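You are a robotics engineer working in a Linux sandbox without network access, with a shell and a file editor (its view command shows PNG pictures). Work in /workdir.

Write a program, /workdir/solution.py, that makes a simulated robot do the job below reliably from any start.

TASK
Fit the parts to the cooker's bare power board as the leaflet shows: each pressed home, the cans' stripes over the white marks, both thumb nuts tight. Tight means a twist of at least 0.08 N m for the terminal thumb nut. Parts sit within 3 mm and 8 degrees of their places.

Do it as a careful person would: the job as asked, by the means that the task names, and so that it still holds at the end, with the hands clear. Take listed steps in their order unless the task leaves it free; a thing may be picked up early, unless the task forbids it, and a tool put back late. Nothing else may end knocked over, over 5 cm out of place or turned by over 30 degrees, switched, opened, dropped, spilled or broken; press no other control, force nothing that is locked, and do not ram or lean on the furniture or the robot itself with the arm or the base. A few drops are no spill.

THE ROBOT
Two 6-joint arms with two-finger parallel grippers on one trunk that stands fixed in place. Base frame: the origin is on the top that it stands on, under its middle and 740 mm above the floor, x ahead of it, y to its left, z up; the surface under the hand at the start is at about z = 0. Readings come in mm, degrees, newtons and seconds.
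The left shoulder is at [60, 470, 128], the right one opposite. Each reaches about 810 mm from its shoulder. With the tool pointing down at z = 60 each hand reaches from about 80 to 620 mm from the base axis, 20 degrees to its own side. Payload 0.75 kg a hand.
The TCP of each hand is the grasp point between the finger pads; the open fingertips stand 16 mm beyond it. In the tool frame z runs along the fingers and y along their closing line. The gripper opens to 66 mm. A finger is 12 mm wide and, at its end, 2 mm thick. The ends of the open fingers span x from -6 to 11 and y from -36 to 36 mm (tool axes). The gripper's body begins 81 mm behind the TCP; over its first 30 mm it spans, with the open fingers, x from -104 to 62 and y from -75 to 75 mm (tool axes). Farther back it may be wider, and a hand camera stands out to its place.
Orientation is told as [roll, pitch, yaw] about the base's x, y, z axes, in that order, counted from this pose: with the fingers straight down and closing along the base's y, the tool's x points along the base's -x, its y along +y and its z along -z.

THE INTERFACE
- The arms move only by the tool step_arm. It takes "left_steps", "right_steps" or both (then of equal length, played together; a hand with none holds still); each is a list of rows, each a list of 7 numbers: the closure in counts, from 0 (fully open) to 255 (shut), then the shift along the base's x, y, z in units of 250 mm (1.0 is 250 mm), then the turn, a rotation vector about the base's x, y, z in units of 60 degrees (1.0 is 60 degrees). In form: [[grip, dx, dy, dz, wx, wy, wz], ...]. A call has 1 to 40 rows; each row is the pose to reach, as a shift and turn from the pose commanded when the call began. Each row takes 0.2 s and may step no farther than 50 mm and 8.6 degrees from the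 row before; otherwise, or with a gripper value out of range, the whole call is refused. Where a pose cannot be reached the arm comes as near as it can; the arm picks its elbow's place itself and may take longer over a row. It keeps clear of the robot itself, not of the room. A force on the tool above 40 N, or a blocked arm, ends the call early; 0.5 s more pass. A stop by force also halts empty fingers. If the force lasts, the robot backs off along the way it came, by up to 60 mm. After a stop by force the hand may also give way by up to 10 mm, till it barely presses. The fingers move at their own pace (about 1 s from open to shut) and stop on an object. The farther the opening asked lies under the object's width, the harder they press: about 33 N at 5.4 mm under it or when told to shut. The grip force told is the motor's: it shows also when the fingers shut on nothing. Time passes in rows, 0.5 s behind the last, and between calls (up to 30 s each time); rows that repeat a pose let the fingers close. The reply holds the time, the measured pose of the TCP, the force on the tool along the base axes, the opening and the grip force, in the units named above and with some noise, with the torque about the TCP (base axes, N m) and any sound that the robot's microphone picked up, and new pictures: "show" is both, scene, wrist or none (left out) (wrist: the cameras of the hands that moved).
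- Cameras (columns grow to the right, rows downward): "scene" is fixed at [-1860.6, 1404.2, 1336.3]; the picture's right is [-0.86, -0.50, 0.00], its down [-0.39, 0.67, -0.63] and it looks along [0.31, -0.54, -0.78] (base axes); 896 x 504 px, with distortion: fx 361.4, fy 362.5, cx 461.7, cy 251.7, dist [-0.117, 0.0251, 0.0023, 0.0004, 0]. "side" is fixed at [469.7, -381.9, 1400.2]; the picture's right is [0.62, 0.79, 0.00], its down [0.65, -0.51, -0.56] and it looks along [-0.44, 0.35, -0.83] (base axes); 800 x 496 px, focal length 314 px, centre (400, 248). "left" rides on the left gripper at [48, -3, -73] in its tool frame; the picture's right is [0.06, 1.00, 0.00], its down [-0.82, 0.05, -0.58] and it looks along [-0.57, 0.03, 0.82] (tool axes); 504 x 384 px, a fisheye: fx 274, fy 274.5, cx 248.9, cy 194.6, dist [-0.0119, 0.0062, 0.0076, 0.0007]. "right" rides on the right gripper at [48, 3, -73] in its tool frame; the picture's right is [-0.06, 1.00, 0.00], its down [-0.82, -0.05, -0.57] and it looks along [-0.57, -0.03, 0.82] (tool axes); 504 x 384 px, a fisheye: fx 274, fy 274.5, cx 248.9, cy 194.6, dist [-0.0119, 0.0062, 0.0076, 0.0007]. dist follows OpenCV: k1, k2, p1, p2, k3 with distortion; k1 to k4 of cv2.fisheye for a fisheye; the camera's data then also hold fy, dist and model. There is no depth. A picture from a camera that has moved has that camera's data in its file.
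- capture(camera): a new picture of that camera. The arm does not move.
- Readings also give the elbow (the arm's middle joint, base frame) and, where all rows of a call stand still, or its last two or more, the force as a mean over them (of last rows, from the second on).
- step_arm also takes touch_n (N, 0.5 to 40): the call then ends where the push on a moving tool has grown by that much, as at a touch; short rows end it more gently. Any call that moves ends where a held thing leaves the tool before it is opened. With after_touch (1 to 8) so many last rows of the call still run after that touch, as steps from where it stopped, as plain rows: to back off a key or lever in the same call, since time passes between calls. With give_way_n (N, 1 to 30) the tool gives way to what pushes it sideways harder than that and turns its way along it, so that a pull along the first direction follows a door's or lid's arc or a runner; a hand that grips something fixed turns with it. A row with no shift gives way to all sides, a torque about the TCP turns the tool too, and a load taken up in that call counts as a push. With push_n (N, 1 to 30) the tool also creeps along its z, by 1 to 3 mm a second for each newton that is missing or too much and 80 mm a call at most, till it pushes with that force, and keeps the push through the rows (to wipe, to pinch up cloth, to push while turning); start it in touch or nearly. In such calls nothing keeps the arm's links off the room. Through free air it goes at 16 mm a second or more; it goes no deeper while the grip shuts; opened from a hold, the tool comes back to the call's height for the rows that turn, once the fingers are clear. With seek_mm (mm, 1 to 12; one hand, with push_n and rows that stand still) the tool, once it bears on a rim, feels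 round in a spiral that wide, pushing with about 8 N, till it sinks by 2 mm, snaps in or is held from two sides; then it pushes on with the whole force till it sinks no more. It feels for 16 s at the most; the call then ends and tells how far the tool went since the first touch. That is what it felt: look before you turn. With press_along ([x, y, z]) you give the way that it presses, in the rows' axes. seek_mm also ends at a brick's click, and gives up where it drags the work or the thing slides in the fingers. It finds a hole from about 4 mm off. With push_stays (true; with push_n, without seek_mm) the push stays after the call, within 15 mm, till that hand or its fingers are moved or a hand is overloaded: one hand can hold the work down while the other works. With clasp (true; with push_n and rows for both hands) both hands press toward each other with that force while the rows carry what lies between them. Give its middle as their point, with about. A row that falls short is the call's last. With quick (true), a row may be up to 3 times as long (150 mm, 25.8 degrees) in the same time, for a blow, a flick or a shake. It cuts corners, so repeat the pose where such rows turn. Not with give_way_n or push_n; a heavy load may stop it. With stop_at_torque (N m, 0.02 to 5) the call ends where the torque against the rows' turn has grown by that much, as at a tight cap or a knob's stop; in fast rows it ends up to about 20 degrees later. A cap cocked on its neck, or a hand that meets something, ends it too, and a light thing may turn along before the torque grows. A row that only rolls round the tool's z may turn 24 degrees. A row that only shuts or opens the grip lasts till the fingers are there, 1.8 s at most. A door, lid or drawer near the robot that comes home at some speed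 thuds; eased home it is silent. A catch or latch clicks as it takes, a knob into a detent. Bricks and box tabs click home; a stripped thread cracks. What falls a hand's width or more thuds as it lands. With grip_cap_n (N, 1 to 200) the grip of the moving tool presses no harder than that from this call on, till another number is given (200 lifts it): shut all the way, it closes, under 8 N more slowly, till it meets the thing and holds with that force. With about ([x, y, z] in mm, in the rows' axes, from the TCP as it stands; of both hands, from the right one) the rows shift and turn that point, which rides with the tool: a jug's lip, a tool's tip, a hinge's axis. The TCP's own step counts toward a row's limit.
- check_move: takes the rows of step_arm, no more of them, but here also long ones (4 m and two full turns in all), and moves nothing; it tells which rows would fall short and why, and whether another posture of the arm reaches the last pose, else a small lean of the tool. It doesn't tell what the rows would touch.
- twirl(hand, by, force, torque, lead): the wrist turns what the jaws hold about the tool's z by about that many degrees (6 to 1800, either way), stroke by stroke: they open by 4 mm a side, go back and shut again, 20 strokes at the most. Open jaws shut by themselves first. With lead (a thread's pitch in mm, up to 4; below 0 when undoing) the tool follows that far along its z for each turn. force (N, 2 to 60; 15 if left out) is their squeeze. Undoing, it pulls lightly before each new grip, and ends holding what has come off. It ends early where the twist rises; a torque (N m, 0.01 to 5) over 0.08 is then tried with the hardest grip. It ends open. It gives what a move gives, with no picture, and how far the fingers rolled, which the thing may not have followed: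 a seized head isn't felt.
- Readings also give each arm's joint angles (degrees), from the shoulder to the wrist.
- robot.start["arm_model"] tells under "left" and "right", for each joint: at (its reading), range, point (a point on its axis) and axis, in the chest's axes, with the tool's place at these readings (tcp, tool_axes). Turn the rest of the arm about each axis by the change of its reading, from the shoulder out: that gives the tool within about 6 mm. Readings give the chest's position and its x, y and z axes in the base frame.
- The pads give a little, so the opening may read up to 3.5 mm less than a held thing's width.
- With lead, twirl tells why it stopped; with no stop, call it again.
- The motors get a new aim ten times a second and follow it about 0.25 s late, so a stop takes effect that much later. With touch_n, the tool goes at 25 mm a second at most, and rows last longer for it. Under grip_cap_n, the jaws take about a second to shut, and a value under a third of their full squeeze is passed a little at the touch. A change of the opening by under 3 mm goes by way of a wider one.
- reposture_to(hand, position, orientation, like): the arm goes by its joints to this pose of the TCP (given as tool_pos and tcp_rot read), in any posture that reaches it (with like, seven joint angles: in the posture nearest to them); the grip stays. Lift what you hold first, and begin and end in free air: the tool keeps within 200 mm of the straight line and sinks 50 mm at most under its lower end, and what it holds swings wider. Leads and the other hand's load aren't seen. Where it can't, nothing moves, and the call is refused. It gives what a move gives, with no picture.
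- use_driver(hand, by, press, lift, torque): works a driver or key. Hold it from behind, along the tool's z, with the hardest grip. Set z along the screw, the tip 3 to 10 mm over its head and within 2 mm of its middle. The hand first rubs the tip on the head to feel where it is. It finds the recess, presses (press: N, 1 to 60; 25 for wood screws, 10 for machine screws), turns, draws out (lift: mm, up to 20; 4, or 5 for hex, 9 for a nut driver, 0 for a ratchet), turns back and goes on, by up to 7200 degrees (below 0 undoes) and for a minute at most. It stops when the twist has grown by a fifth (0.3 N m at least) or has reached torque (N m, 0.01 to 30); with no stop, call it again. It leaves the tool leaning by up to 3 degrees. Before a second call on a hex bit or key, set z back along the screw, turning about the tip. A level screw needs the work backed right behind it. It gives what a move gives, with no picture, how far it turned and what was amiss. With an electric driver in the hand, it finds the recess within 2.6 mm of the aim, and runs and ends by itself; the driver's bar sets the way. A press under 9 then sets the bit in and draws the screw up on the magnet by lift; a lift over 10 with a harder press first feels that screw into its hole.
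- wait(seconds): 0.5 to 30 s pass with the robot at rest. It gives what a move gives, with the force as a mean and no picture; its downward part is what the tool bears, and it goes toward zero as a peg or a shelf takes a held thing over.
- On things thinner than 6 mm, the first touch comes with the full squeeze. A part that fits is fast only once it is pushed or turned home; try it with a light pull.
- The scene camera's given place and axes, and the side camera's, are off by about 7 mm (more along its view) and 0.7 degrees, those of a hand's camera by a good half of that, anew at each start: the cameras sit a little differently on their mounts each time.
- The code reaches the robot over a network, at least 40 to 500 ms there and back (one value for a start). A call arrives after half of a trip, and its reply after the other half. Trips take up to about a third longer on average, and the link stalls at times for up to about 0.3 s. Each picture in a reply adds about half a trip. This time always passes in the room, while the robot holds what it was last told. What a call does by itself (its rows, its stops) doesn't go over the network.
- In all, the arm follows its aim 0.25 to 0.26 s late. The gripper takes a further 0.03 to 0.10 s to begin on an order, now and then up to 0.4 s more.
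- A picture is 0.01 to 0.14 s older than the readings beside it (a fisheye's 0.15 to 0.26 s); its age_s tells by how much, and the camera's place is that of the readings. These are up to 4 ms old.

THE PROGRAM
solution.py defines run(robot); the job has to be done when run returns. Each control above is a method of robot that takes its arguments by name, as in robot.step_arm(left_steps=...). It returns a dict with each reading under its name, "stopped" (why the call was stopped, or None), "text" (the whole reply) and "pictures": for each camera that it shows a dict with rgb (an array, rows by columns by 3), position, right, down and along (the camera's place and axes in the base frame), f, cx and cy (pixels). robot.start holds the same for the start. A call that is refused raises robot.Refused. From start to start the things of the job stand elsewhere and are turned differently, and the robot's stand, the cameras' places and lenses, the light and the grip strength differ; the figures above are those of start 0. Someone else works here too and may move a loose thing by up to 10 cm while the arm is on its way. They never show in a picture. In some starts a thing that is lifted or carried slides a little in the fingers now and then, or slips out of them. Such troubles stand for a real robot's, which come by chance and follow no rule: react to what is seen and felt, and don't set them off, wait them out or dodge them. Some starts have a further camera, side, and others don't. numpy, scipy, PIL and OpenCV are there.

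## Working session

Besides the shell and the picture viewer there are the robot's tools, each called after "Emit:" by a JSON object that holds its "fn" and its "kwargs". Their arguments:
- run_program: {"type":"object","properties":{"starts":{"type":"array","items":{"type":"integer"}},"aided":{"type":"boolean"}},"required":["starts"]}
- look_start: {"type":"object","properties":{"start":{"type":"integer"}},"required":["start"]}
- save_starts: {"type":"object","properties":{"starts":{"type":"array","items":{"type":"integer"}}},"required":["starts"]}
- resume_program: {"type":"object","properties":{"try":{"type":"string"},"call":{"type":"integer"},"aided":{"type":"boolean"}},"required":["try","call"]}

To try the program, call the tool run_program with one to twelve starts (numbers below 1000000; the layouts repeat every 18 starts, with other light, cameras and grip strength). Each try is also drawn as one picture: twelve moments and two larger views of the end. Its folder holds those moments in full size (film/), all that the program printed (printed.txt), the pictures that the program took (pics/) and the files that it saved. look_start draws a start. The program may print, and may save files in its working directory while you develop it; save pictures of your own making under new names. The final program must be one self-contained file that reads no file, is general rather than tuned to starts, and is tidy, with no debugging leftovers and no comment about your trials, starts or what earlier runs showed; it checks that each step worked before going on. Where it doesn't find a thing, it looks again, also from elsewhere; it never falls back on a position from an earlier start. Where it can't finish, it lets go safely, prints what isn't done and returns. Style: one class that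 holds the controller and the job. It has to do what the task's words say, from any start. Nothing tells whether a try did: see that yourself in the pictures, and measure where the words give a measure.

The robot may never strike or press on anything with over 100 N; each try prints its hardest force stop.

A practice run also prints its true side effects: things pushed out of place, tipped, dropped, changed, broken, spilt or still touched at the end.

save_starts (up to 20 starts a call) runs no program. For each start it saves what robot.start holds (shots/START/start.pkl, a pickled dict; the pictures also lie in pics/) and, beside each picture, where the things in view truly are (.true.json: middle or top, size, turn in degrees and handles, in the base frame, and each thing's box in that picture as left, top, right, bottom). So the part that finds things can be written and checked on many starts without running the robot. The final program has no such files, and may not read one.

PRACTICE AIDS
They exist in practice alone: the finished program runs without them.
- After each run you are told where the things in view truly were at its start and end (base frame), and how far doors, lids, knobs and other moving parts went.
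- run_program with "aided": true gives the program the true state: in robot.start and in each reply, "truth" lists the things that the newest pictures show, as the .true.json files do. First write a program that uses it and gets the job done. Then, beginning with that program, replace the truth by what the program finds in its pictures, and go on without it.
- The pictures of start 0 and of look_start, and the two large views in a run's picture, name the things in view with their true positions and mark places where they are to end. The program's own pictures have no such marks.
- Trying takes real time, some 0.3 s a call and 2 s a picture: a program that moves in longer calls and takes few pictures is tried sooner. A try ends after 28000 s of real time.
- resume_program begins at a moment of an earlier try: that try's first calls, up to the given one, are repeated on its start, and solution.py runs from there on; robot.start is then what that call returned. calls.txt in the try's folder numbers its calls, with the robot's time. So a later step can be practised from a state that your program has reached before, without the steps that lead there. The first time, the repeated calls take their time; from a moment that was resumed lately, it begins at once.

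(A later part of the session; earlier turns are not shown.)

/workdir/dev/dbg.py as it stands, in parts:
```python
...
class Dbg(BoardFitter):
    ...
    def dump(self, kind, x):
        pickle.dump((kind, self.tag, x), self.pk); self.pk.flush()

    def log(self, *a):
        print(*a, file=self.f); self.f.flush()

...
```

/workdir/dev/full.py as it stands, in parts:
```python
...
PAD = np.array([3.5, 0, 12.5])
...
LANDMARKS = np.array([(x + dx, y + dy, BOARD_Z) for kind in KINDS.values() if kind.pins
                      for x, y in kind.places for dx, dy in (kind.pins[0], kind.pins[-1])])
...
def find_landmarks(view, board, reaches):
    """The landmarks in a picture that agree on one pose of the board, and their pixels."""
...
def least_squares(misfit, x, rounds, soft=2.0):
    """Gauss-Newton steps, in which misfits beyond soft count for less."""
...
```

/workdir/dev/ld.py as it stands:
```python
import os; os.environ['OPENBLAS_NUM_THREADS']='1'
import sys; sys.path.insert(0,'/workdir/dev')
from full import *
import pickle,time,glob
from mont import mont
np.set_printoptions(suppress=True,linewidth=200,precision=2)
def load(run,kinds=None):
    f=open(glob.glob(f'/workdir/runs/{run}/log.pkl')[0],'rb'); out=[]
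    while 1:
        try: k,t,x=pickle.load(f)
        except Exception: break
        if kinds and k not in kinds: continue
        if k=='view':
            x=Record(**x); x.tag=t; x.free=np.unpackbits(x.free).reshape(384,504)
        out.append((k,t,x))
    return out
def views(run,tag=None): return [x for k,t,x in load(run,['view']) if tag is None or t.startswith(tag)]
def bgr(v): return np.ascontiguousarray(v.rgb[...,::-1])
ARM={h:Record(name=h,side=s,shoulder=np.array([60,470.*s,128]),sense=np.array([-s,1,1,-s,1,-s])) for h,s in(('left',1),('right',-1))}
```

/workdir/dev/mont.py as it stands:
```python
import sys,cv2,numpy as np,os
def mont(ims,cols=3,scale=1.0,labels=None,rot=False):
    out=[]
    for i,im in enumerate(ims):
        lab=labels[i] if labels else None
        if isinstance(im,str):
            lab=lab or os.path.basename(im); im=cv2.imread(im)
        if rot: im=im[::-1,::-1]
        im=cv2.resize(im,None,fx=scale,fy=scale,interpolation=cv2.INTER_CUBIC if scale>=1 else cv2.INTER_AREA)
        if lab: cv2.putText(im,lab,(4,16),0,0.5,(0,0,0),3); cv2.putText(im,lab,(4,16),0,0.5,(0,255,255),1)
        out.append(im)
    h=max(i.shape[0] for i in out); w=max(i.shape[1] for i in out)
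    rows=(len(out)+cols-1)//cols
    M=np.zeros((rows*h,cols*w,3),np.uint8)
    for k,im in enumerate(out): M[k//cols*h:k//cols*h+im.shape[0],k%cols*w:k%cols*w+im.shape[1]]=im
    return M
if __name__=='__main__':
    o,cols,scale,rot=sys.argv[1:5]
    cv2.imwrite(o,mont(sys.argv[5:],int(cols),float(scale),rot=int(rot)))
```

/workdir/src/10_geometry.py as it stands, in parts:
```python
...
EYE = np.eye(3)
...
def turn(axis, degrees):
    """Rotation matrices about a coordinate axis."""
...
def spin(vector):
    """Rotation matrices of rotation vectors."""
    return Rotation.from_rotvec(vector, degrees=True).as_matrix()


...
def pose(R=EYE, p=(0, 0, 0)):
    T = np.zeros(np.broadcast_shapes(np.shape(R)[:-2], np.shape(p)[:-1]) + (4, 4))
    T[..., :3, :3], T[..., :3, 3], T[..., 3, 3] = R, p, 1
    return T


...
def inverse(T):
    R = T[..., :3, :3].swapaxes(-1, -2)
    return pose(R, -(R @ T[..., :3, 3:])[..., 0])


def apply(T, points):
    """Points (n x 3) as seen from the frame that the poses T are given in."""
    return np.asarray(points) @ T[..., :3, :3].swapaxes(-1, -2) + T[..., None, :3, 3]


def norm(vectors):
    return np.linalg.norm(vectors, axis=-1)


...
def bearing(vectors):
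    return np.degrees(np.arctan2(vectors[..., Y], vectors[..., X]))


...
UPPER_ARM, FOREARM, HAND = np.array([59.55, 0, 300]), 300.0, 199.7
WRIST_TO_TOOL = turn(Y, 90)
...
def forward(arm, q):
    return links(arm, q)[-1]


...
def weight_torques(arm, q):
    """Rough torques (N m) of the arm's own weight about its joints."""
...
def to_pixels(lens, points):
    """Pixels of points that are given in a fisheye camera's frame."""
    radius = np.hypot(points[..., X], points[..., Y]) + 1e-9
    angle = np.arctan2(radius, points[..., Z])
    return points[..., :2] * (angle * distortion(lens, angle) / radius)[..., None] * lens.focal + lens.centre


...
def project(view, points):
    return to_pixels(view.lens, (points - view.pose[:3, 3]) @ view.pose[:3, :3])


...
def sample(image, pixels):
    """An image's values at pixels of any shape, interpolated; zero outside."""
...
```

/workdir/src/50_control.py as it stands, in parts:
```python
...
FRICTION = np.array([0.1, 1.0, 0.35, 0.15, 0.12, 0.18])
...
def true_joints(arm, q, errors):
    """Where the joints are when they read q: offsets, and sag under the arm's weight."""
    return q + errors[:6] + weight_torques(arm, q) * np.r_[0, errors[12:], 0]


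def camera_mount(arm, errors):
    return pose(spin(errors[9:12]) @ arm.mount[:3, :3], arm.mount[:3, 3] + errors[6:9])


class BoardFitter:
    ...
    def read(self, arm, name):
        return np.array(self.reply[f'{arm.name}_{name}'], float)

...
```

Emit:
{"fn": "run_program", "kwargs": {"starts": [31,32,33,34,35,36,37], "aided": true}}

```text
start 31: the program ran to its end; ended at 336 s after 118 calls; force stops 2, the hardest at 51 N; side effects: none; picture: runs/013_start31/film.png
truly, at the start (base frame, mm): power transistor middle [128.0, -300.0, 29.0], turned -90.0 degrees; bridge rectifier middle [238.0, -240.0, 29.0], turned -90.0 degrees; finned heat sink middle [132.0, 280.0, 16.0], turned 39.0 degrees; black box capacitor middle [22.0, -296.0, 18.0], turned -3.0 degrees; blue box capacitor middle [324.0, 247.0, 14.0], turned 132.0 degrees; ring choke middle [382.0, -247.0, 7.0], turned -37.0 degrees; yellow box capacitor middle [402.0, -53.0, 7.0], turned -85.0 degrees; disc varistor middle [183.0, 175.0, 27.0], turned -90.0 degrees; brown can capacitor middle [337.0, -137.0, 20.0], turned -73.0 degrees; small transformer middle [225.0, 253.0, 12.0], turned -52.0 degrees; blue can capacitor middle [27.0, 205.0, 6.0], turned -111.0 degrees; blue can capacitor middle [321.0, -418.0, 6.0], turned -99.0 degrees; round buzzer middle [279.0, 212.0, 21.0], turned 159.0 degrees; spring clip middle [94.0, -85.0, 26.0], turned -90.0 degrees; spring clip middle [94.0, -135.0, 26.0], turned -90.0 degrees; terminal thumb nut middle [235.0, 135.0, 27.0], turned -111.0 degrees
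truly, at the end (base frame, mm): power transistor middle [128.0, -299.0, 29.0], turned -90.0 degrees; bridge rectifier middle [238.0, -240.0, 29.0], turned -90.0 degrees; finned heat sink middle [132.0, 280.0, 16.0], turned 39.0 degrees; black box capacitor middle [22.0, -296.0, 18.0], turned -3.0 degrees; blue box capacitor middle [324.0, 247.0, 14.0], turned 132.0 degrees; ring choke middle [382.0, -247.0, 7.0], turned -37.0 degrees; yellow box capacitor middle [402.0, -53.0, 7.0], turned -85.0 degrees; brown can capacitor middle [337.0, -137.0, 20.0], turned -73.0 degrees; small transformer middle [225.0, 253.0, 12.0], turned -52.0 degrees; blue can capacitor middle [321.0, -418.0, 6.0], turned -99.0 degrees; spring clip middle [94.0, -85.0, 26.0], turned -90.0 degrees; spring clip middle [94.0, -135.0, 26.0], turned -90.0 degrees; terminal thumb nut middle [235.0, 135.0, 27.0], turned -111.0 degrees; terminal thumb nut middle [305.0, -232.0, 27.0], turned 9.0 degrees; ceramic fuse middle [93.0, -15.0, 25.0], turned -90.0 degrees; circuit board holder middle [213.0, -65.0, 38.0], turned -90.0 degrees

start 32: the program ran to its end; ended at 324 s after 111 calls; force stops 0; side effects: pb transistor is still touched; picture: runs/013_start32/film.png
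truly, at the start (base frame, mm): power transistor middle [128.0, -250.0, 29.0], turned -90.0 degrees; bridge rectifier middle [238.0, -190.0, 29.0], turned -90.0 degrees; finned heat sink middle [364.0, 54.0, 20.0], turned -39.0 degrees; black box capacitor middle [268.0, -366.0, 9.0], turned 125.0 degrees; blue box capacitor middle [388.0, -35.0, 7.0], turned -151.0 degrees; ring choke middle [409.0, -312.0, 7.0], turned -150.0 degrees; yellow box capacitor middle [187.0, -310.0, 19.0], turned 18.0 degrees; disc varistor middle [183.0, 225.0, 27.0], turned -90.0 degrees; brown can capacitor middle [270.0, -294.0, 24.0], turned -9.0 degrees; small transformer middle [203.0, 307.0, 12.0], turned -73.0 degrees; blue can capacitor middle [269.0, 310.0, 6.0], turned -31.0 degrees; blue can capacitor middle [371.0, -142.0, 6.0], turned -89.0 degrees; spring clip middle [94.0, -35.0, 26.0], turned -90.0 degrees; spring clip middle [94.0, -85.0, 26.0], turned -90.0 degrees; terminal thumb nut middle [279.0, 210.0, 27.0], turned 151.0 degrees; terminal thumb nut middle [299.0, -274.0, 27.0], turned 116.0 degrees
truly, at the end (base frame, mm): power transistor middle [251.0, -72.0, 186.0], turned -128.0 degrees; bridge rectifier middle [238.0, -190.0, 29.0], turned -90.0 degrees; finned heat sink middle [364.0, 54.0, 20.0], turned -39.0 degrees; black box capacitor middle [268.0, -366.0, 9.0], turned 125.0 degrees; blue box capacitor middle [388.0, -35.0, 7.0], turned -151.0 degrees; ring choke middle [409.0, -312.0, 7.0], turned -150.0 degrees; yellow box capacitor middle [187.0, -310.0, 19.0], turned 18.0 degrees; brown can capacitor middle [270.0, -294.0, 24.0], turned -9.0 degrees; small transformer middle [203.0, 307.0, 12.0], turned -73.0 degrees; blue can capacitor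 middle [371.0, -142.0, 6.0], turned -89.0 degrees; spring clip middle [94.0, -35.0, 26.0], turned -90.0 degrees; spring clip middle [94.0, -85.0, 26.0], turned -90.0 degrees; terminal thumb nut middle [299.0, -274.0, 27.0], turned 116.0 degrees; circuit board holder middle [213.0, -15.0, 38.0], turned -90.0 degrees; circuit job board middle [208.0, -15.0, 16.0], turned -90.0 degrees; power board leaflet middle [531.0, 12.0, 133.0], turned -90.0 degrees

start 33: the program ran to its end; ended at 386 s after 112 calls; force stops 0; side effects: none; picture: runs/013_start33/film.png
truly, at the start (base frame, mm): power transistor middle [178.0, -250.0, 29.0], turned -90.0 degrees; bridge rectifier middle [288.0, -190.0, 29.0], turned -90.0 degrees; finned heat sink middle [105.0, 152.0, 20.0], turned 176.0 degrees; black box capacitor middle [422.0, 23.0, 9.0], turned -75.0 degrees; blue box capacitor middle [426.0, 68.0, 7.0], turned -177.0 degrees; ring choke middle [175.0, -337.0, 7.0], turned -42.0 degrees; yellow box capacitor middle [289.0, -359.0, 7.0], turned 164.0 degrees; disc varistor middle [233.0, 225.0, 27.0], turned -90.0 degrees; brown can capacitor middle [72.0, -255.0, 8.0], turned 124.0 degrees; small transformer middle [84.0, 236.0, 12.0], turned 57.0 degrees; blue can capacitor middle [428.0, 103.0, 6.0], turned -77.0 degrees; blue can capacitor middle [371.0, -296.0, 18.0], turned -42.0 degrees; round buzzer middle [342.0, 277.0, 21.0], turned 8.0 degrees; spring clip middle [144.0, -35.0, 26.0], turned -90.0 degrees; spring clip middle [144.0, -85.0, 26.0], turned -90.0 degrees; terminal thumb nut middle [241.0, 193.0, 27.0], turned -67.0 degrees
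truly, at the end (base frame, mm): power transistor middle [178.0, -250.0, 29.0], turned -90.0 degrees; bridge rectifier middle [288.0, -190.0, 29.0], turned -90.0 degrees; finned heat sink middle [105.0, 152.0, 20.0], turned 176.0 degrees; black box capacitor middle [422.0, 23.0, 9.0], turned -75.0 degrees; blue box capacitor middle [426.0, 68.0, 7.0], turned -177.0 degrees; ring choke middle [175.0, -337.0, 7.0], turned -42.0 degrees; yellow box capacitor middle [289.0, -359.0, 7.0], turned 164.0 degrees; disc varistor middle [233.0, 225.0, 27.0], turned -90.0 degrees; brown can capacitor middle [72.0, -255.0, 8.0], turned 124.0 degrees; small transformer middle [84.0, 236.0, 12.0], turned 57.0 degrees; blue can capacitor middle [428.0, 103.0, 6.0], turned -77.0 degrees; blue can capacitor middle [371.0, -296.0, 18.0], turned -42.0 degrees; round buzzer middle [342.0, 277.0, 21.0], turned 8.0 degrees; terminal thumb nut middle [231.0, -208.0, 27.0], turned 162.0 degrees; ceramic fuse middle [143.0, 35.0, 25.0], turned -90.0 degrees; circuit board holder middle [263.0, -15.0, 38.0], turned -90.0 degrees

start 34: the program ran to its end; ended at 301 s after 107 calls; force stops 0; side effects: pb transistor is still touched; picture: runs/013_start34/film.png
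truly, at the start (base frame, mm): power transistor middle [228.0, -200.0, 29.0], turned -90.0 degrees; bridge rectifier middle [338.0, -140.0, 29.0], turned -90.0 degrees; finned heat sink middle [466.0, 163.0, 19.0], turned 56.0 degrees; black box capacitor middle [321.0, -301.0, 9.0], turned -14.0 degrees; blue box capacitor middle [145.0, 257.0, 7.0], turned -95.0 degrees; ring choke middle [487.0, 68.0, 7.0], turned 81.0 degrees; yellow box capacitor middle [429.0, 77.0, 19.0], turned 96.0 degrees; disc varistor middle [283.0, 275.0, 27.0], turned -90.0 degrees; brown can capacitor middle [499.0, -227.0, 8.0], turned -157.0 degrees; small transformer middle [184.0, 360.0, 12.0], turned 20.0 degrees; blue can capacitor middle [443.0, -80.0, 18.0], turned 40.0 degrees; blue can capacitor middle [406.0, -245.0, 19.0], turned -28.0 degrees; round buzzer middle [253.0, 351.0, 7.0], turned 52.0 degrees; spring clip middle [194.0, 15.0, 26.0], turned -90.0 degrees; spring clip middle [194.0, -35.0, 26.0], turned -90.0 degrees; terminal thumb nut middle [315.0, 221.0, 27.0], turned -76.0 degrees
truly, at the end (base frame, mm): power transistor middle [233.0, 86.0, 180.0], turned 162.0 degrees; bridge rectifier middle [338.0, -140.0, 29.0], turned -90.0 degrees; finned heat sink middle [466.0, 163.0, 19.0], turned 56.0 degrees; black box capacitor middle [321.0, -301.0, 9.0], turned -14.0 degrees; blue box capacitor middle [145.0, 257.0, 7.0], turned -95.0 degrees; ring choke middle [487.0, 68.0, 7.0], turned 81.0 degrees; yellow box capacitor middle [429.0, 77.0, 19.0], turned 96.0 degrees; disc varistor middle [283.0, 275.0, 27.0], turned -90.0 degrees; brown can capacitor middle [499.0, -227.0, 8.0], turned -157.0 degrees; small transformer middle [184.0, 360.0, 12.0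], turned 20.0 degrees; blue can capacitor middle [443.0, -80.0, 18.0], turned 40.0 degrees; blue can capacitor middle [406.0, -245.0, 19.0], turned -28.0 degrees; spring clip middle [194.0, 15.0, 26.0], turned -90.0 degrees; spring clip middle [194.0, -35.0, 26.0], turned -90.0 degrees; terminal thumb nut middle [315.0, 221.0, 27.0], turned -76.0 degrees; terminal thumb nut middle [331.0, -184.0, 27.0], turned 83.0 degrees

start 35: the program ran to its end; ended at 274 s after 83 calls; force stops 0; side effects: none; picture: runs/013_start35/film.png
truly, at the start (base frame, mm): power transistor middle [178.0, -200.0, 29.0], turned -90.0 degrees; bridge rectifier middle [288.0, -140.0, 29.0], turned -90.0 degrees; finned heat sink middle [129.0, 245.0, 25.0], turned 89.0 degrees; black box capacitor middle [441.0, 45.0, 9.0], turned -69.0 degrees; blue box capacitor middle [195.0, 334.0, 19.0], turned 146.0 degrees; ring choke middle [384.0, -260.0, 19.0], turned 12.0 degrees; yellow box capacitor middle [199.0, -249.0, 20.0], turned -173.0 degrees; disc varistor middle [233.0, 275.0, 27.0], turned -90.0 degrees; brown can capacitor middle [467.0, -211.0, 8.0], turned -99.0 degrees; small transformer middle [489.0, 262.0, 8.0], turned 131.0 degrees; blue can capacitor middle [420.0, 205.0, 6.0], turned -153.0 degrees; blue can capacitor middle [297.0, -317.0, 6.0], turned -104.0 degrees; round buzzer middle [270.0, 365.0, 7.0], turned 108.0 degrees; spring clip middle [144.0, 15.0, 26.0], turned -90.0 degrees; spring clip middle [144.0, -35.0, 26.0], turned -90.0 degrees; terminal thumb nut middle [271.0, 286.0, 27.0], turned 102.0 degrees
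truly, at the end (base frame, mm): power transistor middle [178.0, -200.0, 29.0], turned -90.0 degrees; bridge rectifier middle [288.0, -140.0, 29.0], turned -90.0 degrees; finned heat sink middle [129.0, 245.0, 25.0], turned 89.0 degrees; black box capacitor middle [441.0, 45.0, 9.0], turned -69.0 degrees; blue box capacitor middle [195.0, 334.0, 19.0], turned 146.0 degrees; ring choke middle [384.0, -260.0, 19.0], turned 12.0 degrees; yellow box capacitor middle [199.0, -249.0, 20.0], turned -173.0 degrees; disc varistor middle [233.0, 275.0, 27.0], turned -90.0 degrees; brown can capacitor middle [467.0, -211.0, 8.0], turned -99.0 degrees; small transformer middle [489.0, 262.0, 8.0], turned 131.0 degrees; blue can capacitor middle [420.0, 205.0, 6.0], turned -153.0 degrees; blue can capacitor middle [297.0, -317.0, 6.0], turned -104.0 degrees; round buzzer middle [270.0, 365.0, 7.0], turned 108.0 degrees; terminal thumb nut middle [271.0, 286.0, 27.0], turned 102.0 degrees; terminal thumb nut middle [222.0, -147.0, 27.0], turned -101.0 degrees; circuit board holder middle [263.0, 35.0, 38.0], turned -90.0 degrees

start 36: the program ran to its end; ended at 348 s after 109 calls; force stops 0; side effects: none; picture: runs/013_start36/film.png
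truly, at the start (base frame, mm): power transistor middle [178.0, -250.0, 29.0], turned -90.0 degrees; bridge rectifier middle [288.0, -190.0, 29.0], turned -90.0 degrees; finned heat sink middle [161.0, 297.0, 20.0], turned -141.0 degrees; black box capacitor middle [373.0, -355.0, 9.0], turned -104.0 degrees; blue box capacitor middle [120.0, 218.0, 19.0], turned -24.0 degrees; ring choke middle [282.0, -327.0, 13.0], turned 90.0 degrees; yellow box capacitor middle [130.0, -331.0, 13.0], turned 115.0 degrees; disc varistor middle [233.0, 225.0, 27.0], turned -90.0 degrees; brown can capacitor middle [444.0, 7.0, 8.0], turned 1.0 degrees; blue can capacitor middle [216.0, -149.0, 18.0], turned 112.0 degrees; blue can capacitor middle [230.0, -338.0, 6.0], turned -101.0 degrees; round buzzer middle [437.0, -121.0, 7.0], turned -75.0 degrees; spring clip middle [144.0, -35.0, 26.0], turned -90.0 degrees; spring clip middle [144.0, -85.0, 26.0], turned -90.0 degrees; terminal thumb nut middle [225.0, 191.0, 27.0], turned -56.0 degrees; terminal thumb nut middle [355.0, -175.0, 27.0], turned -96.0 degrees
truly, at the end (base frame, mm): bridge rectifier middle [288.0, -190.0, 29.0], turned -90.0 degrees; finned heat sink middle [161.0, 297.0, 20.0], turned -141.0 degrees; black box capacitor middle [373.0, -355.0, 9.0], turned -104.0 degrees; blue box capacitor middle [120.0, 218.0, 19.0], turned -24.0 degrees; ring choke middle [282.0, -327.0, 13.0], turned 90.0 degrees; yellow box capacitor middle [130.0, -331.0, 13.0], turned 115.0 degrees; disc varistor middle [233.0, 225.0, 27.0], turned -90.0 degrees; brown can capacitor middle [444.0, 7.0, 8.0], turned 1.0 degrees; small transformer middle [104.0, 85.0, 12.0], turned -95.0 degrees; blue can capacitor middle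 [216.0, -149.0, 18.0], turned 112.0 degrees; blue can capacitor middle [230.0, -338.0, 6.0], turned -101.0 degrees; round buzzer middle [437.0, -121.0, 7.0], turned -75.0 degrees; terminal thumb nut middle [225.0, 191.0, 27.0], turned -56.0 degrees; terminal thumb nut middle [355.0, -175.0, 27.0], turned -96.0 degrees; circuit board holder middle [263.0, -15.0, 38.0], turned -90.0 degrees; circuit job board middle [258.0, -15.0, 16.0], turned -90.0 degrees

start 37: the program ran to its end; ended at 313 s after 84 calls; force stops 0; side effects: none; picture: runs/013_start37/film.png
truly, at the start (base frame, mm): power transistor middle [128.0, -200.0, 29.0], turned -90.0 degrees; bridge rectifier middle [238.0, -140.0, 29.0], turned -90.0 degrees; finned heat sink middle [51.0, 334.0, 16.0], turned -143.0 degrees; black box capacitor middle [360.0, -265.0, 13.0], turned 88.0 degrees; blue box capacitor middle [326.0, 172.0, 19.0], turned -155.0 degrees; ring choke middle [75.0, -301.0, 7.0], turned 73.0 degrees; yellow box capacitor middle [400.0, -34.0, 7.0], turned -122.0 degrees; disc varistor middle [183.0, 275.0, 27.0], turned -90.0 degrees; brown can capacitor middle [44.0, -245.0, 8.0], turned 0.0 degrees; blue can capacitor middle [155.0, 318.0, 18.0], turned -176.0 degrees; blue can capacitor middle [320.0, -255.0, 18.0], turned 151.0 degrees; round buzzer middle [395.0, 162.0, 7.0], turned -98.0 degrees; spring clip middle [94.0, 15.0, 26.0], turned -90.0 degrees; spring clip middle [94.0, -35.0, 26.0], turned -90.0 degrees; terminal thumb nut middle [288.0, 227.0, 27.0], turned -13.0 degrees; terminal thumb nut middle [164.0, -200.0, 27.0], turned 63.0 degrees
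truly, at the end (base frame, mm): finned heat sink middle [51.0, 334.0, 16.0], turned -143.0 degrees; black box capacitor middle [360.0, -265.0, 13.0], turned 88.0 degrees; blue box capacitor middle [326.0, 172.0, 19.0], turned -155.0 degrees; yellow box capacitor middle [400.0, -34.0, 7.0], turned -122.0 degrees; disc varistor middle [183.0, 275.0, 27.0], turned -90.0 degrees; small transformer middle [20.0, 221.0, 12.0], turned -1.0 degrees; blue can capacitor middle [155.0, 318.0, 18.0], turned -176.0 degrees; blue can capacitor middle [320.0, -255.0, 18.0], turned 151.0 degrees; ceramic fuse middle [93.0, 85.0, 25.0], turned -90.0 degrees; circuit board holder middle [213.0, 35.0, 38.0], turned -90.0 degrees; circuit job board middle [208.0, 35.0, 16.0], turned -90.0 degrees
```

```bash
cd /workdir; grep -i "stopped\|reach\|heard\|leant\|^meet\|^H \|^G " runs/013_*/log.txt | cut -c1-200; grep -c settle runs/013_*/log.txt
```

```text
runs/013_start31/log.txt:  #90 286s r move [139.7, -297.3, 58.3] [-2.6, -0.4, 89.5] F [1.2, -0.2, 7.0] op 19.5 0.1  stopped in row 5 (right hand): the force on the tool passed its limit at 51 N (the r
runs/013_start31/log.txt:  #93 289s r settle [136.2, -295.2, 58.5] [-3.2, -0.3, 91.7] F [0.9, -2.6, 7.2] op 21.6 0.0  stopped in row 3 (right hand): the force on the tool passed its limit at 46 N (the
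runs/013_start31/log.txt:G [ 0.73  9.47 38.09]
runs/013_start31/log.txt:meet [280. -70. 190.] [ 42.76  34.48  63.42  50.09 109.61   8.36] [70.04 13.7  91.79 -1.97 30.08 42.64]
runs/013_start31/log.txt:H [  2.09 -13.27   9.91] [  0.  -12.5   8.5]
runs/013_start32/log.txt:G [-4.11  0.15 29.44]
runs/013_start32/log.txt:meet [280. -70. 190.] [ 42.76  34.48  63.42  50.09 109.61   8.36] [70.48 14.46 89.88 -5.27 30.43 46.41]
runs/013_start32/log.txt:H [  1.35 -13.8    9.64] [  0.  -12.5   8.5]
runs/013_start34/log.txt:G [ 3.41 -0.21 29.16]
runs/013_start34/log.txt:meet [220.  70. 190.] [ 72.3   13.89  90.8    6.85  29.63 -91.69] [ 47.78  -0.65 110.6   48.33  59.39 -80.22]
runs/013_start34/log.txt:H [  0.39 -12.74   8.69] [  0.  -12.5   8.5]
runs/013_start31/log.txt:5
runs/013_start32/log.txt:4
runs/013_start33/log.txt:0
runs/013_start34/log.txt:3
runs/013_start35/log.txt:0
runs/013_start36/log.txt:0
runs/013_start37/log.txt:0
```

```bash
cd /workdir; cat >> dev/ld.py <<'E'
def rn(s): return os.path.basename(sorted(glob.glob(f'/workdir/runs/01[023]_start{s}'))[0])
def data(s):
    L=load(rn(s),['view','cal','truth']); cal=[x for k,t,x in L if k=='cal'][0]; T=[x for k,t,x in L if k=='truth'][0]; V=[x for k,t,x in L if k=='view']
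    for v in V:
        v.arm.errors=cal.errors[v.arm.name]; v.mount=camera_mount(v.arm,v.arm.errors); v.pose=forward(v.arm,true_joints(v.arm,v.q,v.arm.errors))@v.mount
    return cal,T,V
E
cat > /tmp/a.py <<'E'
import sys; sys.path.insert(0,'/workdir/dev')
from ld import *
for s in range(20,38):
    cal,T,V=data(s); h=[t for t in T if 'holder' in t['name']][0]
    rms=[l for l in open(f'/workdir/runs/{rn(s)}/log.txt') if l.startswith('0.')][0][:5]
    print(s,rms,cal.board[:3,3]-[*h['centre'][:2],0],round(bearing(cal.board[:,0])+90,1),cal.errors['right'][[0,1,2,3,4,5,12,13,14,15]],sum(v.tag=='cal' for v in V),sum(v.tag=='survey' for v in V))
cal,T,V=data(31); ims=[]
for v in V:
    if v.tag=='survey' and v.arm.name=='right':
        im=bgr(v).copy()
        for t in T: cv2.circle(im,project(v,np.array(t['centre'])).astype(int).tolist(),3,(0,0,255),1)
        cv2.circle(im,project(v,apply(cal.board,[(235,-85,43)])[0]).astype(int).tolist(),3,(255,0,0),1)
        ims.append(im)
cv2.imwrite('/tmp/a.png',mont(ims,4,.9))
E
python3 /tmp/a.py
```

```text
20 0.374 [-0.69 -1.12 -1.  ] -0.4 [-0.49 -0.51  0.24  0.31  1.16  2.2   0.03  0.01  0.01 -0.06] 24 16
21 0.380 [-3.06 -2.49  0.18] -0.6 [-0.36 -0.18  0.76 -0.44  1.33 -1.07  0.01 -0.05  0.08  0.01] 22 16
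22 0.337 [ 0.42 -2.65  0.1 ] -0.5 [ 0.29  0.03  0.24 -1.52 -0.    1.69  0.01 -0.01  0.   -0.21] 22 16
23 0.409 [-4.42  2.03  0.04] 1.0 [ 0.55  0.13 -0.03  0.24 -0.39  2.66  0.01 -0.   -0.06 -0.22] 24 16
24 0.545 [-4.48 -0.04 -0.71] -0.6 [-1.18  0.01  0.5   2.04  2.72  1.5   0.02 -0.12 -0.16 -0.2 ] 24 16
25 0.513 [-2.68  4.76  1.4 ] 0.6 [ 0.25  0.08 -0.4   1.53 -0.78 -1.03 -0.03  0.05 -0.09  0.23] 24 16
26 0.407 [-2.88  4.66  0.04] 1.0 [ 1.62  0.48  0.09 -0.93 -2.68 -0.47 -0.01 -0.02 -0.02 -0.29] 24 16
27 0.505 [-4.95  1.87 -0.62] 0.5 [ 0.45  0.03  0.61 -0.3   0.27  1.03 -0.01 -0.12 -0.15  0.14] 24 16
28 0.365 [-6.98  2.52 -0.17] 0.2 [ 0.97  0.34 -0.18 -0.86  0.56  1.33 -0.01  0.   -0.2   0.04] 24 16Traceback (most recent call last):
  File "/tmp/a.py", line 4, in <module>
    cal,T,V=data(s); h=[t for t in T if 'holder' in t['name']][0]
                       ~~~~~~~~~~~~~~~~~~~~~~~~~~~~~~~~~~~~~~~^^^
IndexError: list index out of range
```

View /tmp/a.png

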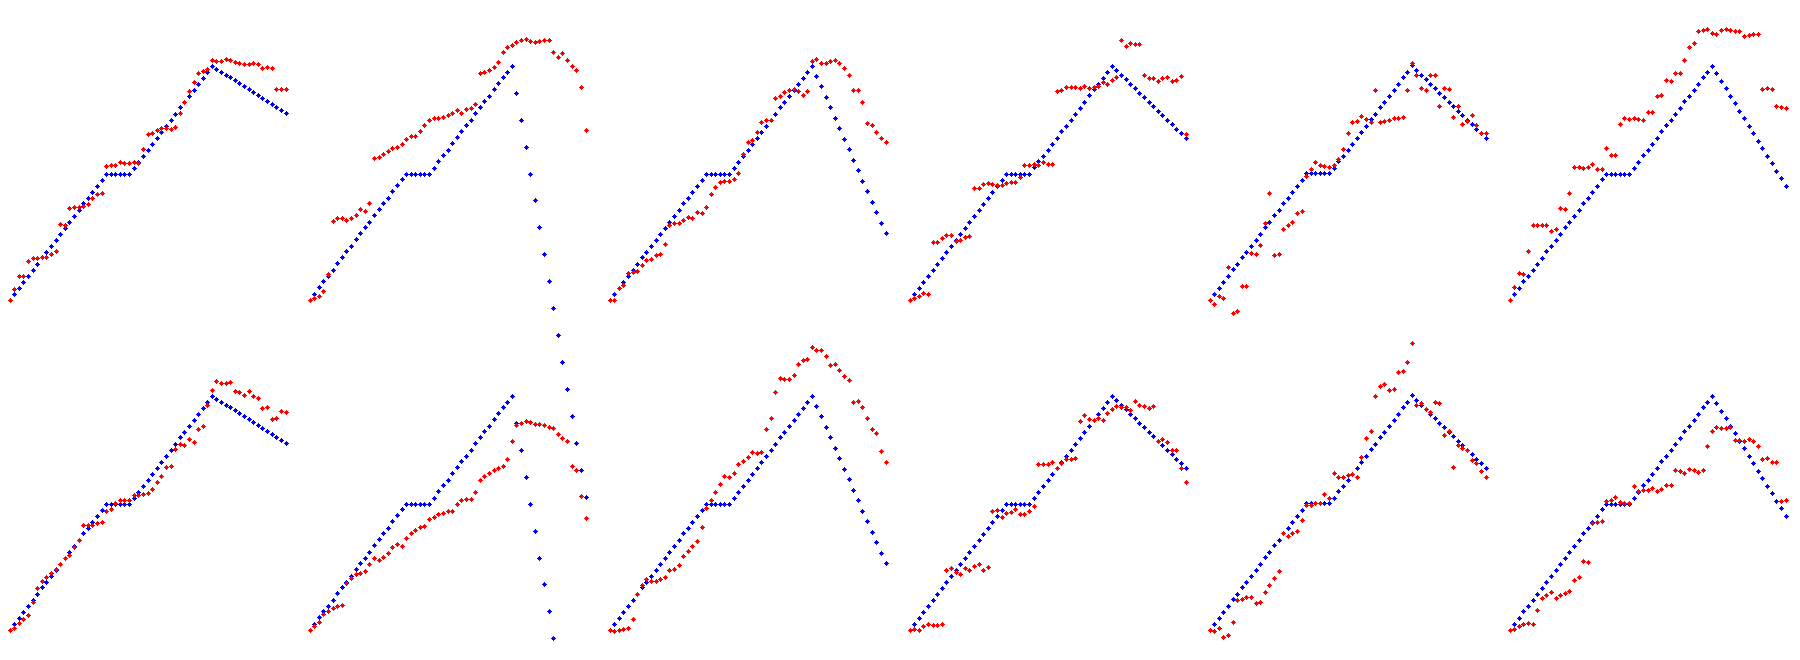

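```bash
cd /workdir; cat > dev/t_cal4.py <<'E'
from ld import *
out={}
for s in range(20,38):
    cal,T,V=data(s); c=np.array([t for t in T if 'transistor' in t['name']][0]['centre']); B=pose(turn(Z,-90),(c[0]+85,c[1]+235,0))
    S=[]
    for v in V:
        uv=project(v,apply(cal.board,LANDMARKS))
        if (sample(v.free,uv)>0).sum()<7 or norm(v.pose[:3,3]-B[:3,3])>330: continue
        m,p,b=find_landmarks(v,cal.board,(7,3,1.5))
        if len(m)>=7: S.append(Record(arm=v.arm,q=v.q,marks=m,pixels=p,tag=v.tag,id=v.id))
    out[s]=(cal,B,S); print(s,len(S),cal.board[:3,3]-B[:3,3],round(bearing(cal.board[:,0])+90,1),cal.errors['right'][[0,1,2,3,4,5,12,13,14,15]],flush=True)
pickle.dump(out,open('/tmp/cal4.pkl','wb'))
E
cd dev; time python3 t_cal4.py | tail -9
```

```text
29 30 [ 1.53 -2.37 -1.5 ] -0.4 [ 0.11  0.49 -0.06 -1.68  0.3  -1.94 -0.01  0.    0.05  0.16]
30 51 [-6.39 -1.19 -0.26] -0.3 [-0.8   0.25  0.15  0.77  2.98 -5.36  0.01 -0.02  0.01 -0.06]
31 30 [ 0.86 -1.    1.01] -1.0 [-1.41 -0.26 -0.11  1.62  1.82 -0.02  0.01 -0.01 -0.1   0.03]
32 31 [ 8.55  1.65 -0.19] 0.6 [-0.47 -0.85  0.01  3.33 -3.86  1.16  0.05  0.03 -0.01 -0.09]
33 50 [ 1.1  -2.7  -1.62] -0.0 [ 0.43  0.57 -0.14 -2.62  0.85 -2.4  -0.01 -0.04  0.14  0.13]
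34 36 [-5.56 -2.3  -0.47] -0.2 [ 0.6   0.51  0.24 -2.55  1.25  1.58 -0.03 -0.01 -0.44 -0.26]
35 31 [ 1.06 -3.85 -1.  ] -0.5 [ 0.08  0.07  0.49 -2.18  0.35  1.04 -0.01  0.01  0.03  0.  ]
36 53 [ 2.95 -0.3  -0.1 ] -0.6 [-0.4   0.24  0.02  0.35  0.45 -0.15 -0.01 -0.13 -0.14  0.13]
37 30 [-1.43 -1.62 -0.95] -0.7 [-0.43 -0.22  0.55  0.22  1.05  0.96 -0.01 -0.04  0.23  0.17]
real	1m22.109s
user	1m21.941s
sys	0m2.428s
```

```bash
cd /workdir/dev; cat > t_cal5.py <<'E'
from ld import *
D=pickle.load(open('/tmp/cal4.pkl','rb'))
def fit(S,B,use):
    arm=S[0].arm; q=np.array([s.q for s in S]); idx=np.repeat(range(len(S)),[len(s.marks) for s in S]); M=apply(B,np.vstack([s.marks for s in S])); U=np.vstack([s.pixels for s in S])
    tau=weight_torques(arm,q); dq=q-q.mean(0)
    G=dict(off=[3]*6,cam=[5]*3,camr=[1]*3,sag=[.1,.1,.5,.5,1],sh=[5]*3,tilt=[1]*2,gear=[.02]*6,back=[.5]*3,lens=[3]*4,quad=[1e-4]*6,s2=[.3]*12,s4=[.3]*12)
    names=['off','cam','camr']+use; sp=np.concatenate([G[n] for n in names])
    def un(x):
        p={n:np.zeros(len(G[n])) for n in G}; i=0
        for n in names: p[n]=(x*sp)[i:i+len(G[n])]; i+=len(G[n])
        return p
    def mis(x):
        p=un(x); qq=q+p['off']+tau*np.r_[0,p['sag']]+dq*p['gear']+dq**2*p['quad']+np.tanh(tau/.05)*np.r_[0,0,0,p['back']]
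        for k,n in((2,'s2'),(4,'s4')): qq=qq+np.sin(np.radians(k*q))*p[n][:6]+np.cos(np.radians(k*q))*p[n][6:]
        C=pose(spin(np.r_[p['tilt'],0]),arm.shoulder+p['sh'])@pose(EYE,-arm.shoulder)@forward(arm,qq)@pose(spin(p['camr'])@arm.mount[:3,:3],arm.mount[:3,3]+p['cam'])
        L=Record(focal=arm.lens.focal+p['lens'][:2],centre=arm.lens.centre+p['lens'][2:],dist=arm.lens.dist)
        return np.r_[x,(to_pixels(L,apply(inverse(C)[idx],M[:,None])[:,0])-U).ravel()/.5]
    x=least_squares(mis,np.zeros(len(sp)),6); r=mis(x)[len(x):]*.5
    return np.sqrt(np.mean(r**2)),un(x),r.reshape(-1,2),idx
if __name__=='__main__':
  sets=[[],['sag'],['sh'],['sh','tilt'],['gear'],['back'],['lens'],['gear','quad'],['s2'],['sag','sh','tilt','gear','back','lens','quad','s4']]
  print(sets)
  for s in (24,27,30,31,33,36):
    cal,B,S=D[s]
    for h in('left','right'):
        Sh=[x for x in S if x.arm.name==h]; print(s,h,len(Sh),np.array([fit(Sh,B,u)[0] for u in sets]))
E
time python3 t_cal5.py
```

```text
[[], ['sag'], ['sh'], ['sh', 'tilt'], ['gear'], ['back'], ['lens'], ['gear', 'quad'], ['s2'], ['sag', 'sh', 'tilt', 'gear', 'back', 'lens', 'quad', 's4']]
24 left 24 [0.88 0.67 0.64 0.64 0.67 0.69 0.86 0.62 0.63 0.44]
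24 right 28 [0.87 0.82 0.41 0.41 0.82 0.86 0.84 0.76 0.78 0.26]
27 left 25 [1.18 0.98 0.8  0.8  0.89 1.05 1.13 0.77 0.81 0.43]
27 right 23 [0.54 0.46 0.37 0.36 0.42 0.51 0.53 0.4  0.39 0.27]
30 left 27 [0.55 0.52 0.43 0.43 0.51 0.53 0.55 0.48 0.47 0.33]
30 right 24 [1.17 1.03 0.46 0.44 1.   1.14 1.16 0.94 0.96 0.31]
31 left 13 [0.82 0.67 0.45 0.44 0.65 0.74 0.75 0.55 0.51 0.3 ]
31 right 17 [0.57 0.53 0.38 0.36 0.52 0.54 0.56 0.45 0.46 0.27]
33 left 23 [0.88 0.82 0.53 0.52 0.71 0.86 0.85 0.66 0.67 0.38]
33 right 27 [0.69 0.57 0.52 0.51 0.52 0.63 0.69 0.48 0.47 0.36]
36 left 24 [0.88 0.69 0.5  0.45 0.65 0.78 0.88 0.6  0.6  0.32]
36 right 29 [0.4  0.39 0.38 0.38 0.37 0.4  0.4  0.35 0.35 0.28]
real	0m8.000s
user	0m7.855s
sys	0m0.128s
```

```bash
cd /workdir/dev; python3 - <<'E'
s=open('t_cal5.py').read()
s=s.replace("s4=[.3]*12)","s4=[.3]*12,len=[2]*3,lat=[2]*5,ax=[.5]*5,dirn=[.2]*6)")
s=s.replace("@forward(arm,qq)@","@fw(arm,qq,p)@").replace("np.r_[0,0,0,p['back']]","np.r_[0,0,0,p['back']]+sg*p['dirn']")
s=s.replace("tau=weight_torques(arm,q);","tau=weight_torques(arm,q); sg=np.array([s.sg for s in S]);")
s=s.replace("def fit(","""for s,(cal,B,S) in D.items():
    sg={}; last={}
    if not hasattr(S[0],'sg'):
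      for k,t,x in load(rn(s),['play','view']):
        if k=='play': last[x.h]=np.clip((x.aims[max(-2,-len(x.aims))]-x.aims[-1])/FRICTION,-1,1)
        else: sg[x.id]=last[x.arm.name]
      for x in S: x.sg=sg[x.id]
      if s==37: pickle.dump(D,open('/tmp/cal4.pkl','wb'))
def fw(arm,q,p):
    q=(q*arm.sense).T; l,t,a=p['len'],p['lat'],p['ax']
    return (pose(turn(Z,q[0]),arm.shoulder)@pose(turn(X,a[0])@turn(Y,q[1]),(t[0],t[1],0))@pose(turn(Z,a[1])@turn(X,a[2])@turn(Y,q[2]-90),UPPER_ARM+(0,0,l[0]))
      @pose(turn(Z,a[3])@turn(X,q[3]),(FOREARM+l[1],0,0))@pose(turn(Z,a[4])@turn(Y,q[4]),(0,t[2],t[3]))@pose(turn(X,q[5])@WRIST_TO_TOOL,(HAND+l[2],0,t[4])))
def fit(""")
s=s[:s.index("if __name__")]
open('t_cal5.py','w').write(s)
E
cat > /tmp/a.py <<'E'
import sys; sys.path.insert(0,'/workdir/dev')
from t_cal5 import *
sets=[[],['sag'],['tilt'],['gear'],['back'],['lens'],['len'],['lat'],['ax'],['dirn'],['s4'],['len','lat','ax','tilt'],['len','lat','ax','tilt','sag'],['len','lat','ax','tilt','sag','dirn','back']]
print(sets); A=[];P=[]
for s in (24,27,30,33,36,21):
    cal,B,S=D[s]
    for h in('left','right'):
        Sh=[x for x in S if x.arm.name==h]; F=[fit(Sh,B,['sh']+u) for u in sets]; A.append([f[0] for f in F]); print(s,h,np.array(A[-1]),F[0][1]['sh'],F[0][1]['camr']); P.append(F[-1][1])
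print(np.mean(A,0))
for n in P[0]:
    a=np.array([p[n] for p in P])
    if a.any(): print(n,a.mean(0),a.std(0))
E
python3 /tmp/a.py
```

```text
[[], ['sag'], ['tilt'], ['gear'], ['back'], ['lens'], ['len'], ['lat'], ['ax'], ['dirn'], ['s4'], ['len', 'lat', 'ax', 'tilt'], ['len', 'lat', 'ax', 'tilt', 'sag'], ['len', 'lat', 'ax', 'tilt', 'sag', 'dirn', 'back']]
24 left [0.64 0.59 0.64 0.62 0.59 0.64 0.64 0.62 0.61 0.58 0.58 0.58 0.51 0.4 ] [ 2.76 -1.82  1.07] [-0.36 -0.14  0.18]
24 right [0.41 0.38 0.41 0.39 0.4  0.41 0.4  0.38 0.38 0.36 0.38 0.34 0.33 0.29] [ 8.9  -2.7   0.35] [-0.08 -0.1   0.06]
27 left [0.8  0.79 0.8  0.8  0.79 0.74 0.79 0.77 0.74 0.72 0.73 0.71 0.68 0.61] [ 6.83 -0.5  -0.21] [ 0.18 -0.42  0.1 ]
27 right [0.37 0.36 0.36 0.35 0.36 0.36 0.36 0.36 0.36 0.35 0.31 0.34 0.33 0.3 ] [ 3.2  -0.22  0.78] [-0.01 -0.19  0.09]
30 left [0.43 0.4  0.43 0.42 0.42 0.42 0.43 0.42 0.41 0.41 0.39 0.4  0.37 0.34] [ 3.05 -0.14  0.39] [-0.11  0.22 -0.19]
30 right [0.46 0.44 0.44 0.41 0.45 0.46 0.44 0.44 0.42 0.45 0.41 0.36 0.34 0.32] [10.66 -0.89 -0.68] [-0.42 -0.2  -0.37]
33 left [0.53 0.49 0.52 0.49 0.51 0.53 0.53 0.48 0.51 0.49 0.45 0.44 0.39 0.35] [-6.09 -0.21 -0.8 ] [-0.26 -0.1   0.08]
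33 right [0.52 0.5  0.51 0.5  0.51 0.5  0.52 0.5  0.51 0.47 0.45 0.46 0.44 0.41] [2.16 1.22 0.51] [-0.34  0.18 -0.28]
36 left [0.5  0.44 0.45 0.45 0.49 0.5  0.49 0.45 0.46 0.46 0.45 0.37 0.35 0.31] [-5.73  0.36  1.88] [ 0.51 -0.15 -0.24]
36 right [0.38 0.36 0.38 0.36 0.37 0.38 0.38 0.38 0.37 0.34 0.33 0.35 0.32 0.29] [-0.15 -0.5  -0.26] [ 0.19 -0.1  -0.05]
21 left [0.42 0.39 0.41 0.4  0.41 0.42 0.42 0.4  0.41 0.37 0.38 0.37 0.36 0.31] [-5.04 -1.1   0.25] [-0.18 -0.38 -0.14]
21 right [0.61 0.6  0.59 0.59 0.6  0.61 0.6  0.59 0.57 0.58 0.52 0.5  0.49 0.44] [ 7.71 -0.31  0.09] [-0.35 -0.3  -0.05]
[0.51 0.48 0.5  0.48 0.49 0.5  0.5  0.48 0.48 0.47 0.45 0.44 0.41 0.36]
off [ 0.03  0.08  0.07 -0.12  0.65 -0.37] [0.66 0.75 0.54 1.54 1.67 1.81]
cam [ 1.21  0.81 -0.54] [2.83 1.61 4.62]
camr [-0.06 -0.25 -0.09] [0.28 0.19 0.17]
sag [-0.   -0.05 -0.01  0.1  -0.09] [0.05 0.08 0.27 0.41 0.5 ]
sh [ 1.76 -0.38  0.22] [5.98 1.14 1.61]
tilt [-0.42 -0.06] [0.27 0.25]
back [-0.01  0.01 -0.02] [0.02 0.04 0.09]
len [ 0.47  0.21 -0.09] [1.74 0.67 0.61]
lat [-0.91 -0.34  0.07  0.23  0.27] [2.25 1.6  0.53 0.93 1.06]
ax [-0.02 -0.1   0.1   0.03 -0.12] [0.12 0.13 0.15 0.16 0.18]
dirn [ 0.    0.01 -0.    0.02 -0.02  0.02] [0.01 0.02 0.04 0.03 0.03 0.04]
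```

```bash
cd /workdir; grep -B4 -A3 "#90 " runs/013_start31/log.txt | cut -c1-120; cat > /tmp/a.py <<'E'
import sys; sys.path.insert(0,'/workdir/dev')
from ld import *
cal,T,V=data(31); ims=[]
arm=[v.arm for v in V if v.arm.name=='right'][0]
n=0
for k,t,x in load('013_start31',['play']):
    if t=='hand' and n<4: n+=1; print(x.q,apply(forward(arm,true_joints(arm,x.q,arm.errors)),[PAD]),'\n',forward(arm,x.aims)[:,:3,3].round(0).tolist())
print(apply(cal.board,[(235,-85,43)]))
for v in V:
    if v.tag=='survey' and v.arm.name=='right' and len(ims)<2:
        im=bgr(v).copy()
        for t in T: cv2.circle(im,project(v,np.array(t['centre'])).astype(int).tolist(),3,(0,0,255),1)
        cv2.circle(im,project(v,apply(cal.board,[(235,-85,43)])[0]).astype(int).tolist(),3,(255,0,0),1)
        ims.append(im)
cv2.imwrite('/tmp/b.png',mont(ims,2,1.3))
E
python3 /tmp/a.py
```

```text
  view 74 left part:finned heat sink:132,280,16
  #87 278s l move [326.2, 419.4, 205.0] [-3.8, 1.4, -15.1] F [-0.9, -1.2, -3.9] op 66.0 0.1  
  #88 280s r set_opening [340.9, -418.5, 207.4] [-0.4, -2.7, -19.4] F [-2.9, -0.6, -1.1] op 19.8 0.1  
  #89 284s r move [159.7, -311.8, 72.3] [-1.7, -0.8, 74.3] F [1.3, 0.9, 5.8] op 19.8 0.0  
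  #90 286s r move [139.7, -297.3, 58.3] [-2.6, -0.4, 89.5] F [1.2, -0.2, 7.0] op 19.5 0.1  stopped in row 5 (right hand)
  #91 287s l resync [326.3, 419.8, 205.8] [-3.8, 1.2, -14.9] F [-1.2, -0.2, -3.7] op 66.0 0.0  
  #92 288s r resync [139.9, -297.1, 58.6] [-2.6, -0.5, 88.9] F [-1.6, -2.3, -0.1] op 18.0 0.0  
  #93 289s r settle [136.2, -295.2, 58.5] [-3.2, -0.3, 91.7] F [0.9, -2.6, 7.2] op 21.6 0.0  stopped in row 3 (right han
[ 11.55 -15.09 110.11  -1.7   82.89  31.12] [[ 331.93 -419.85  196.55]] 
 [[342.0, -417.0, 212.0]]
[ 67.53 -22.93 147.31  -2.76  54.28 -19.79] [[ 137.9  -305.72   47.33]] 
 [[329.0, -412.0, 208.0], [319.0, -406.0, 200.0], [308.0, -400.0, 192.0], [298.0, -393.0, 184.0], [288.0, -387.0, 175.0], [277.0, -381.0, 167.0], [267.0, -374.0, 159.0], [256.0, -368.0, 151.0], [246.0, -361.0, 143.0], [235.0, -355.0, 135.0], [225.0, -348.0, 127.0], [214.0, -342.0, 118.0], [203.0, -335.0, 109.0], [192.0, -329.0, 96.0], [181.0, -323.0, 88.0], [170.0, -316.0, 80.0], [159.0, -310.0, 72.0], [148.0, -303.0, 64.0], [137.0, -297.0, 56.0], [126.0, -291.0, 48.0], [126.0, -291.0, 48.0], [126.0, -291.0, 48.0], [127.0, -288.0, 53.0]]
[ 69.21 -23.01 147.32  -3.45  54.29 -20.7 ] [[ 135.1  -304.29   47.6 ]] 
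 [[127.0, -290.0, 52.0], [127.0, -290.0, 52.0], [127.0, -290.0, 52.0], [127.0, -288.0, 53.0]]
[ 69.7  -23.02 147.32  -3.8   54.31 -20.01] [[ 134.61 -304.05   47.66]] 
 [[137.0, -292.0, 62.0]]
[[ 124.82 -299.5    44.01]]
```

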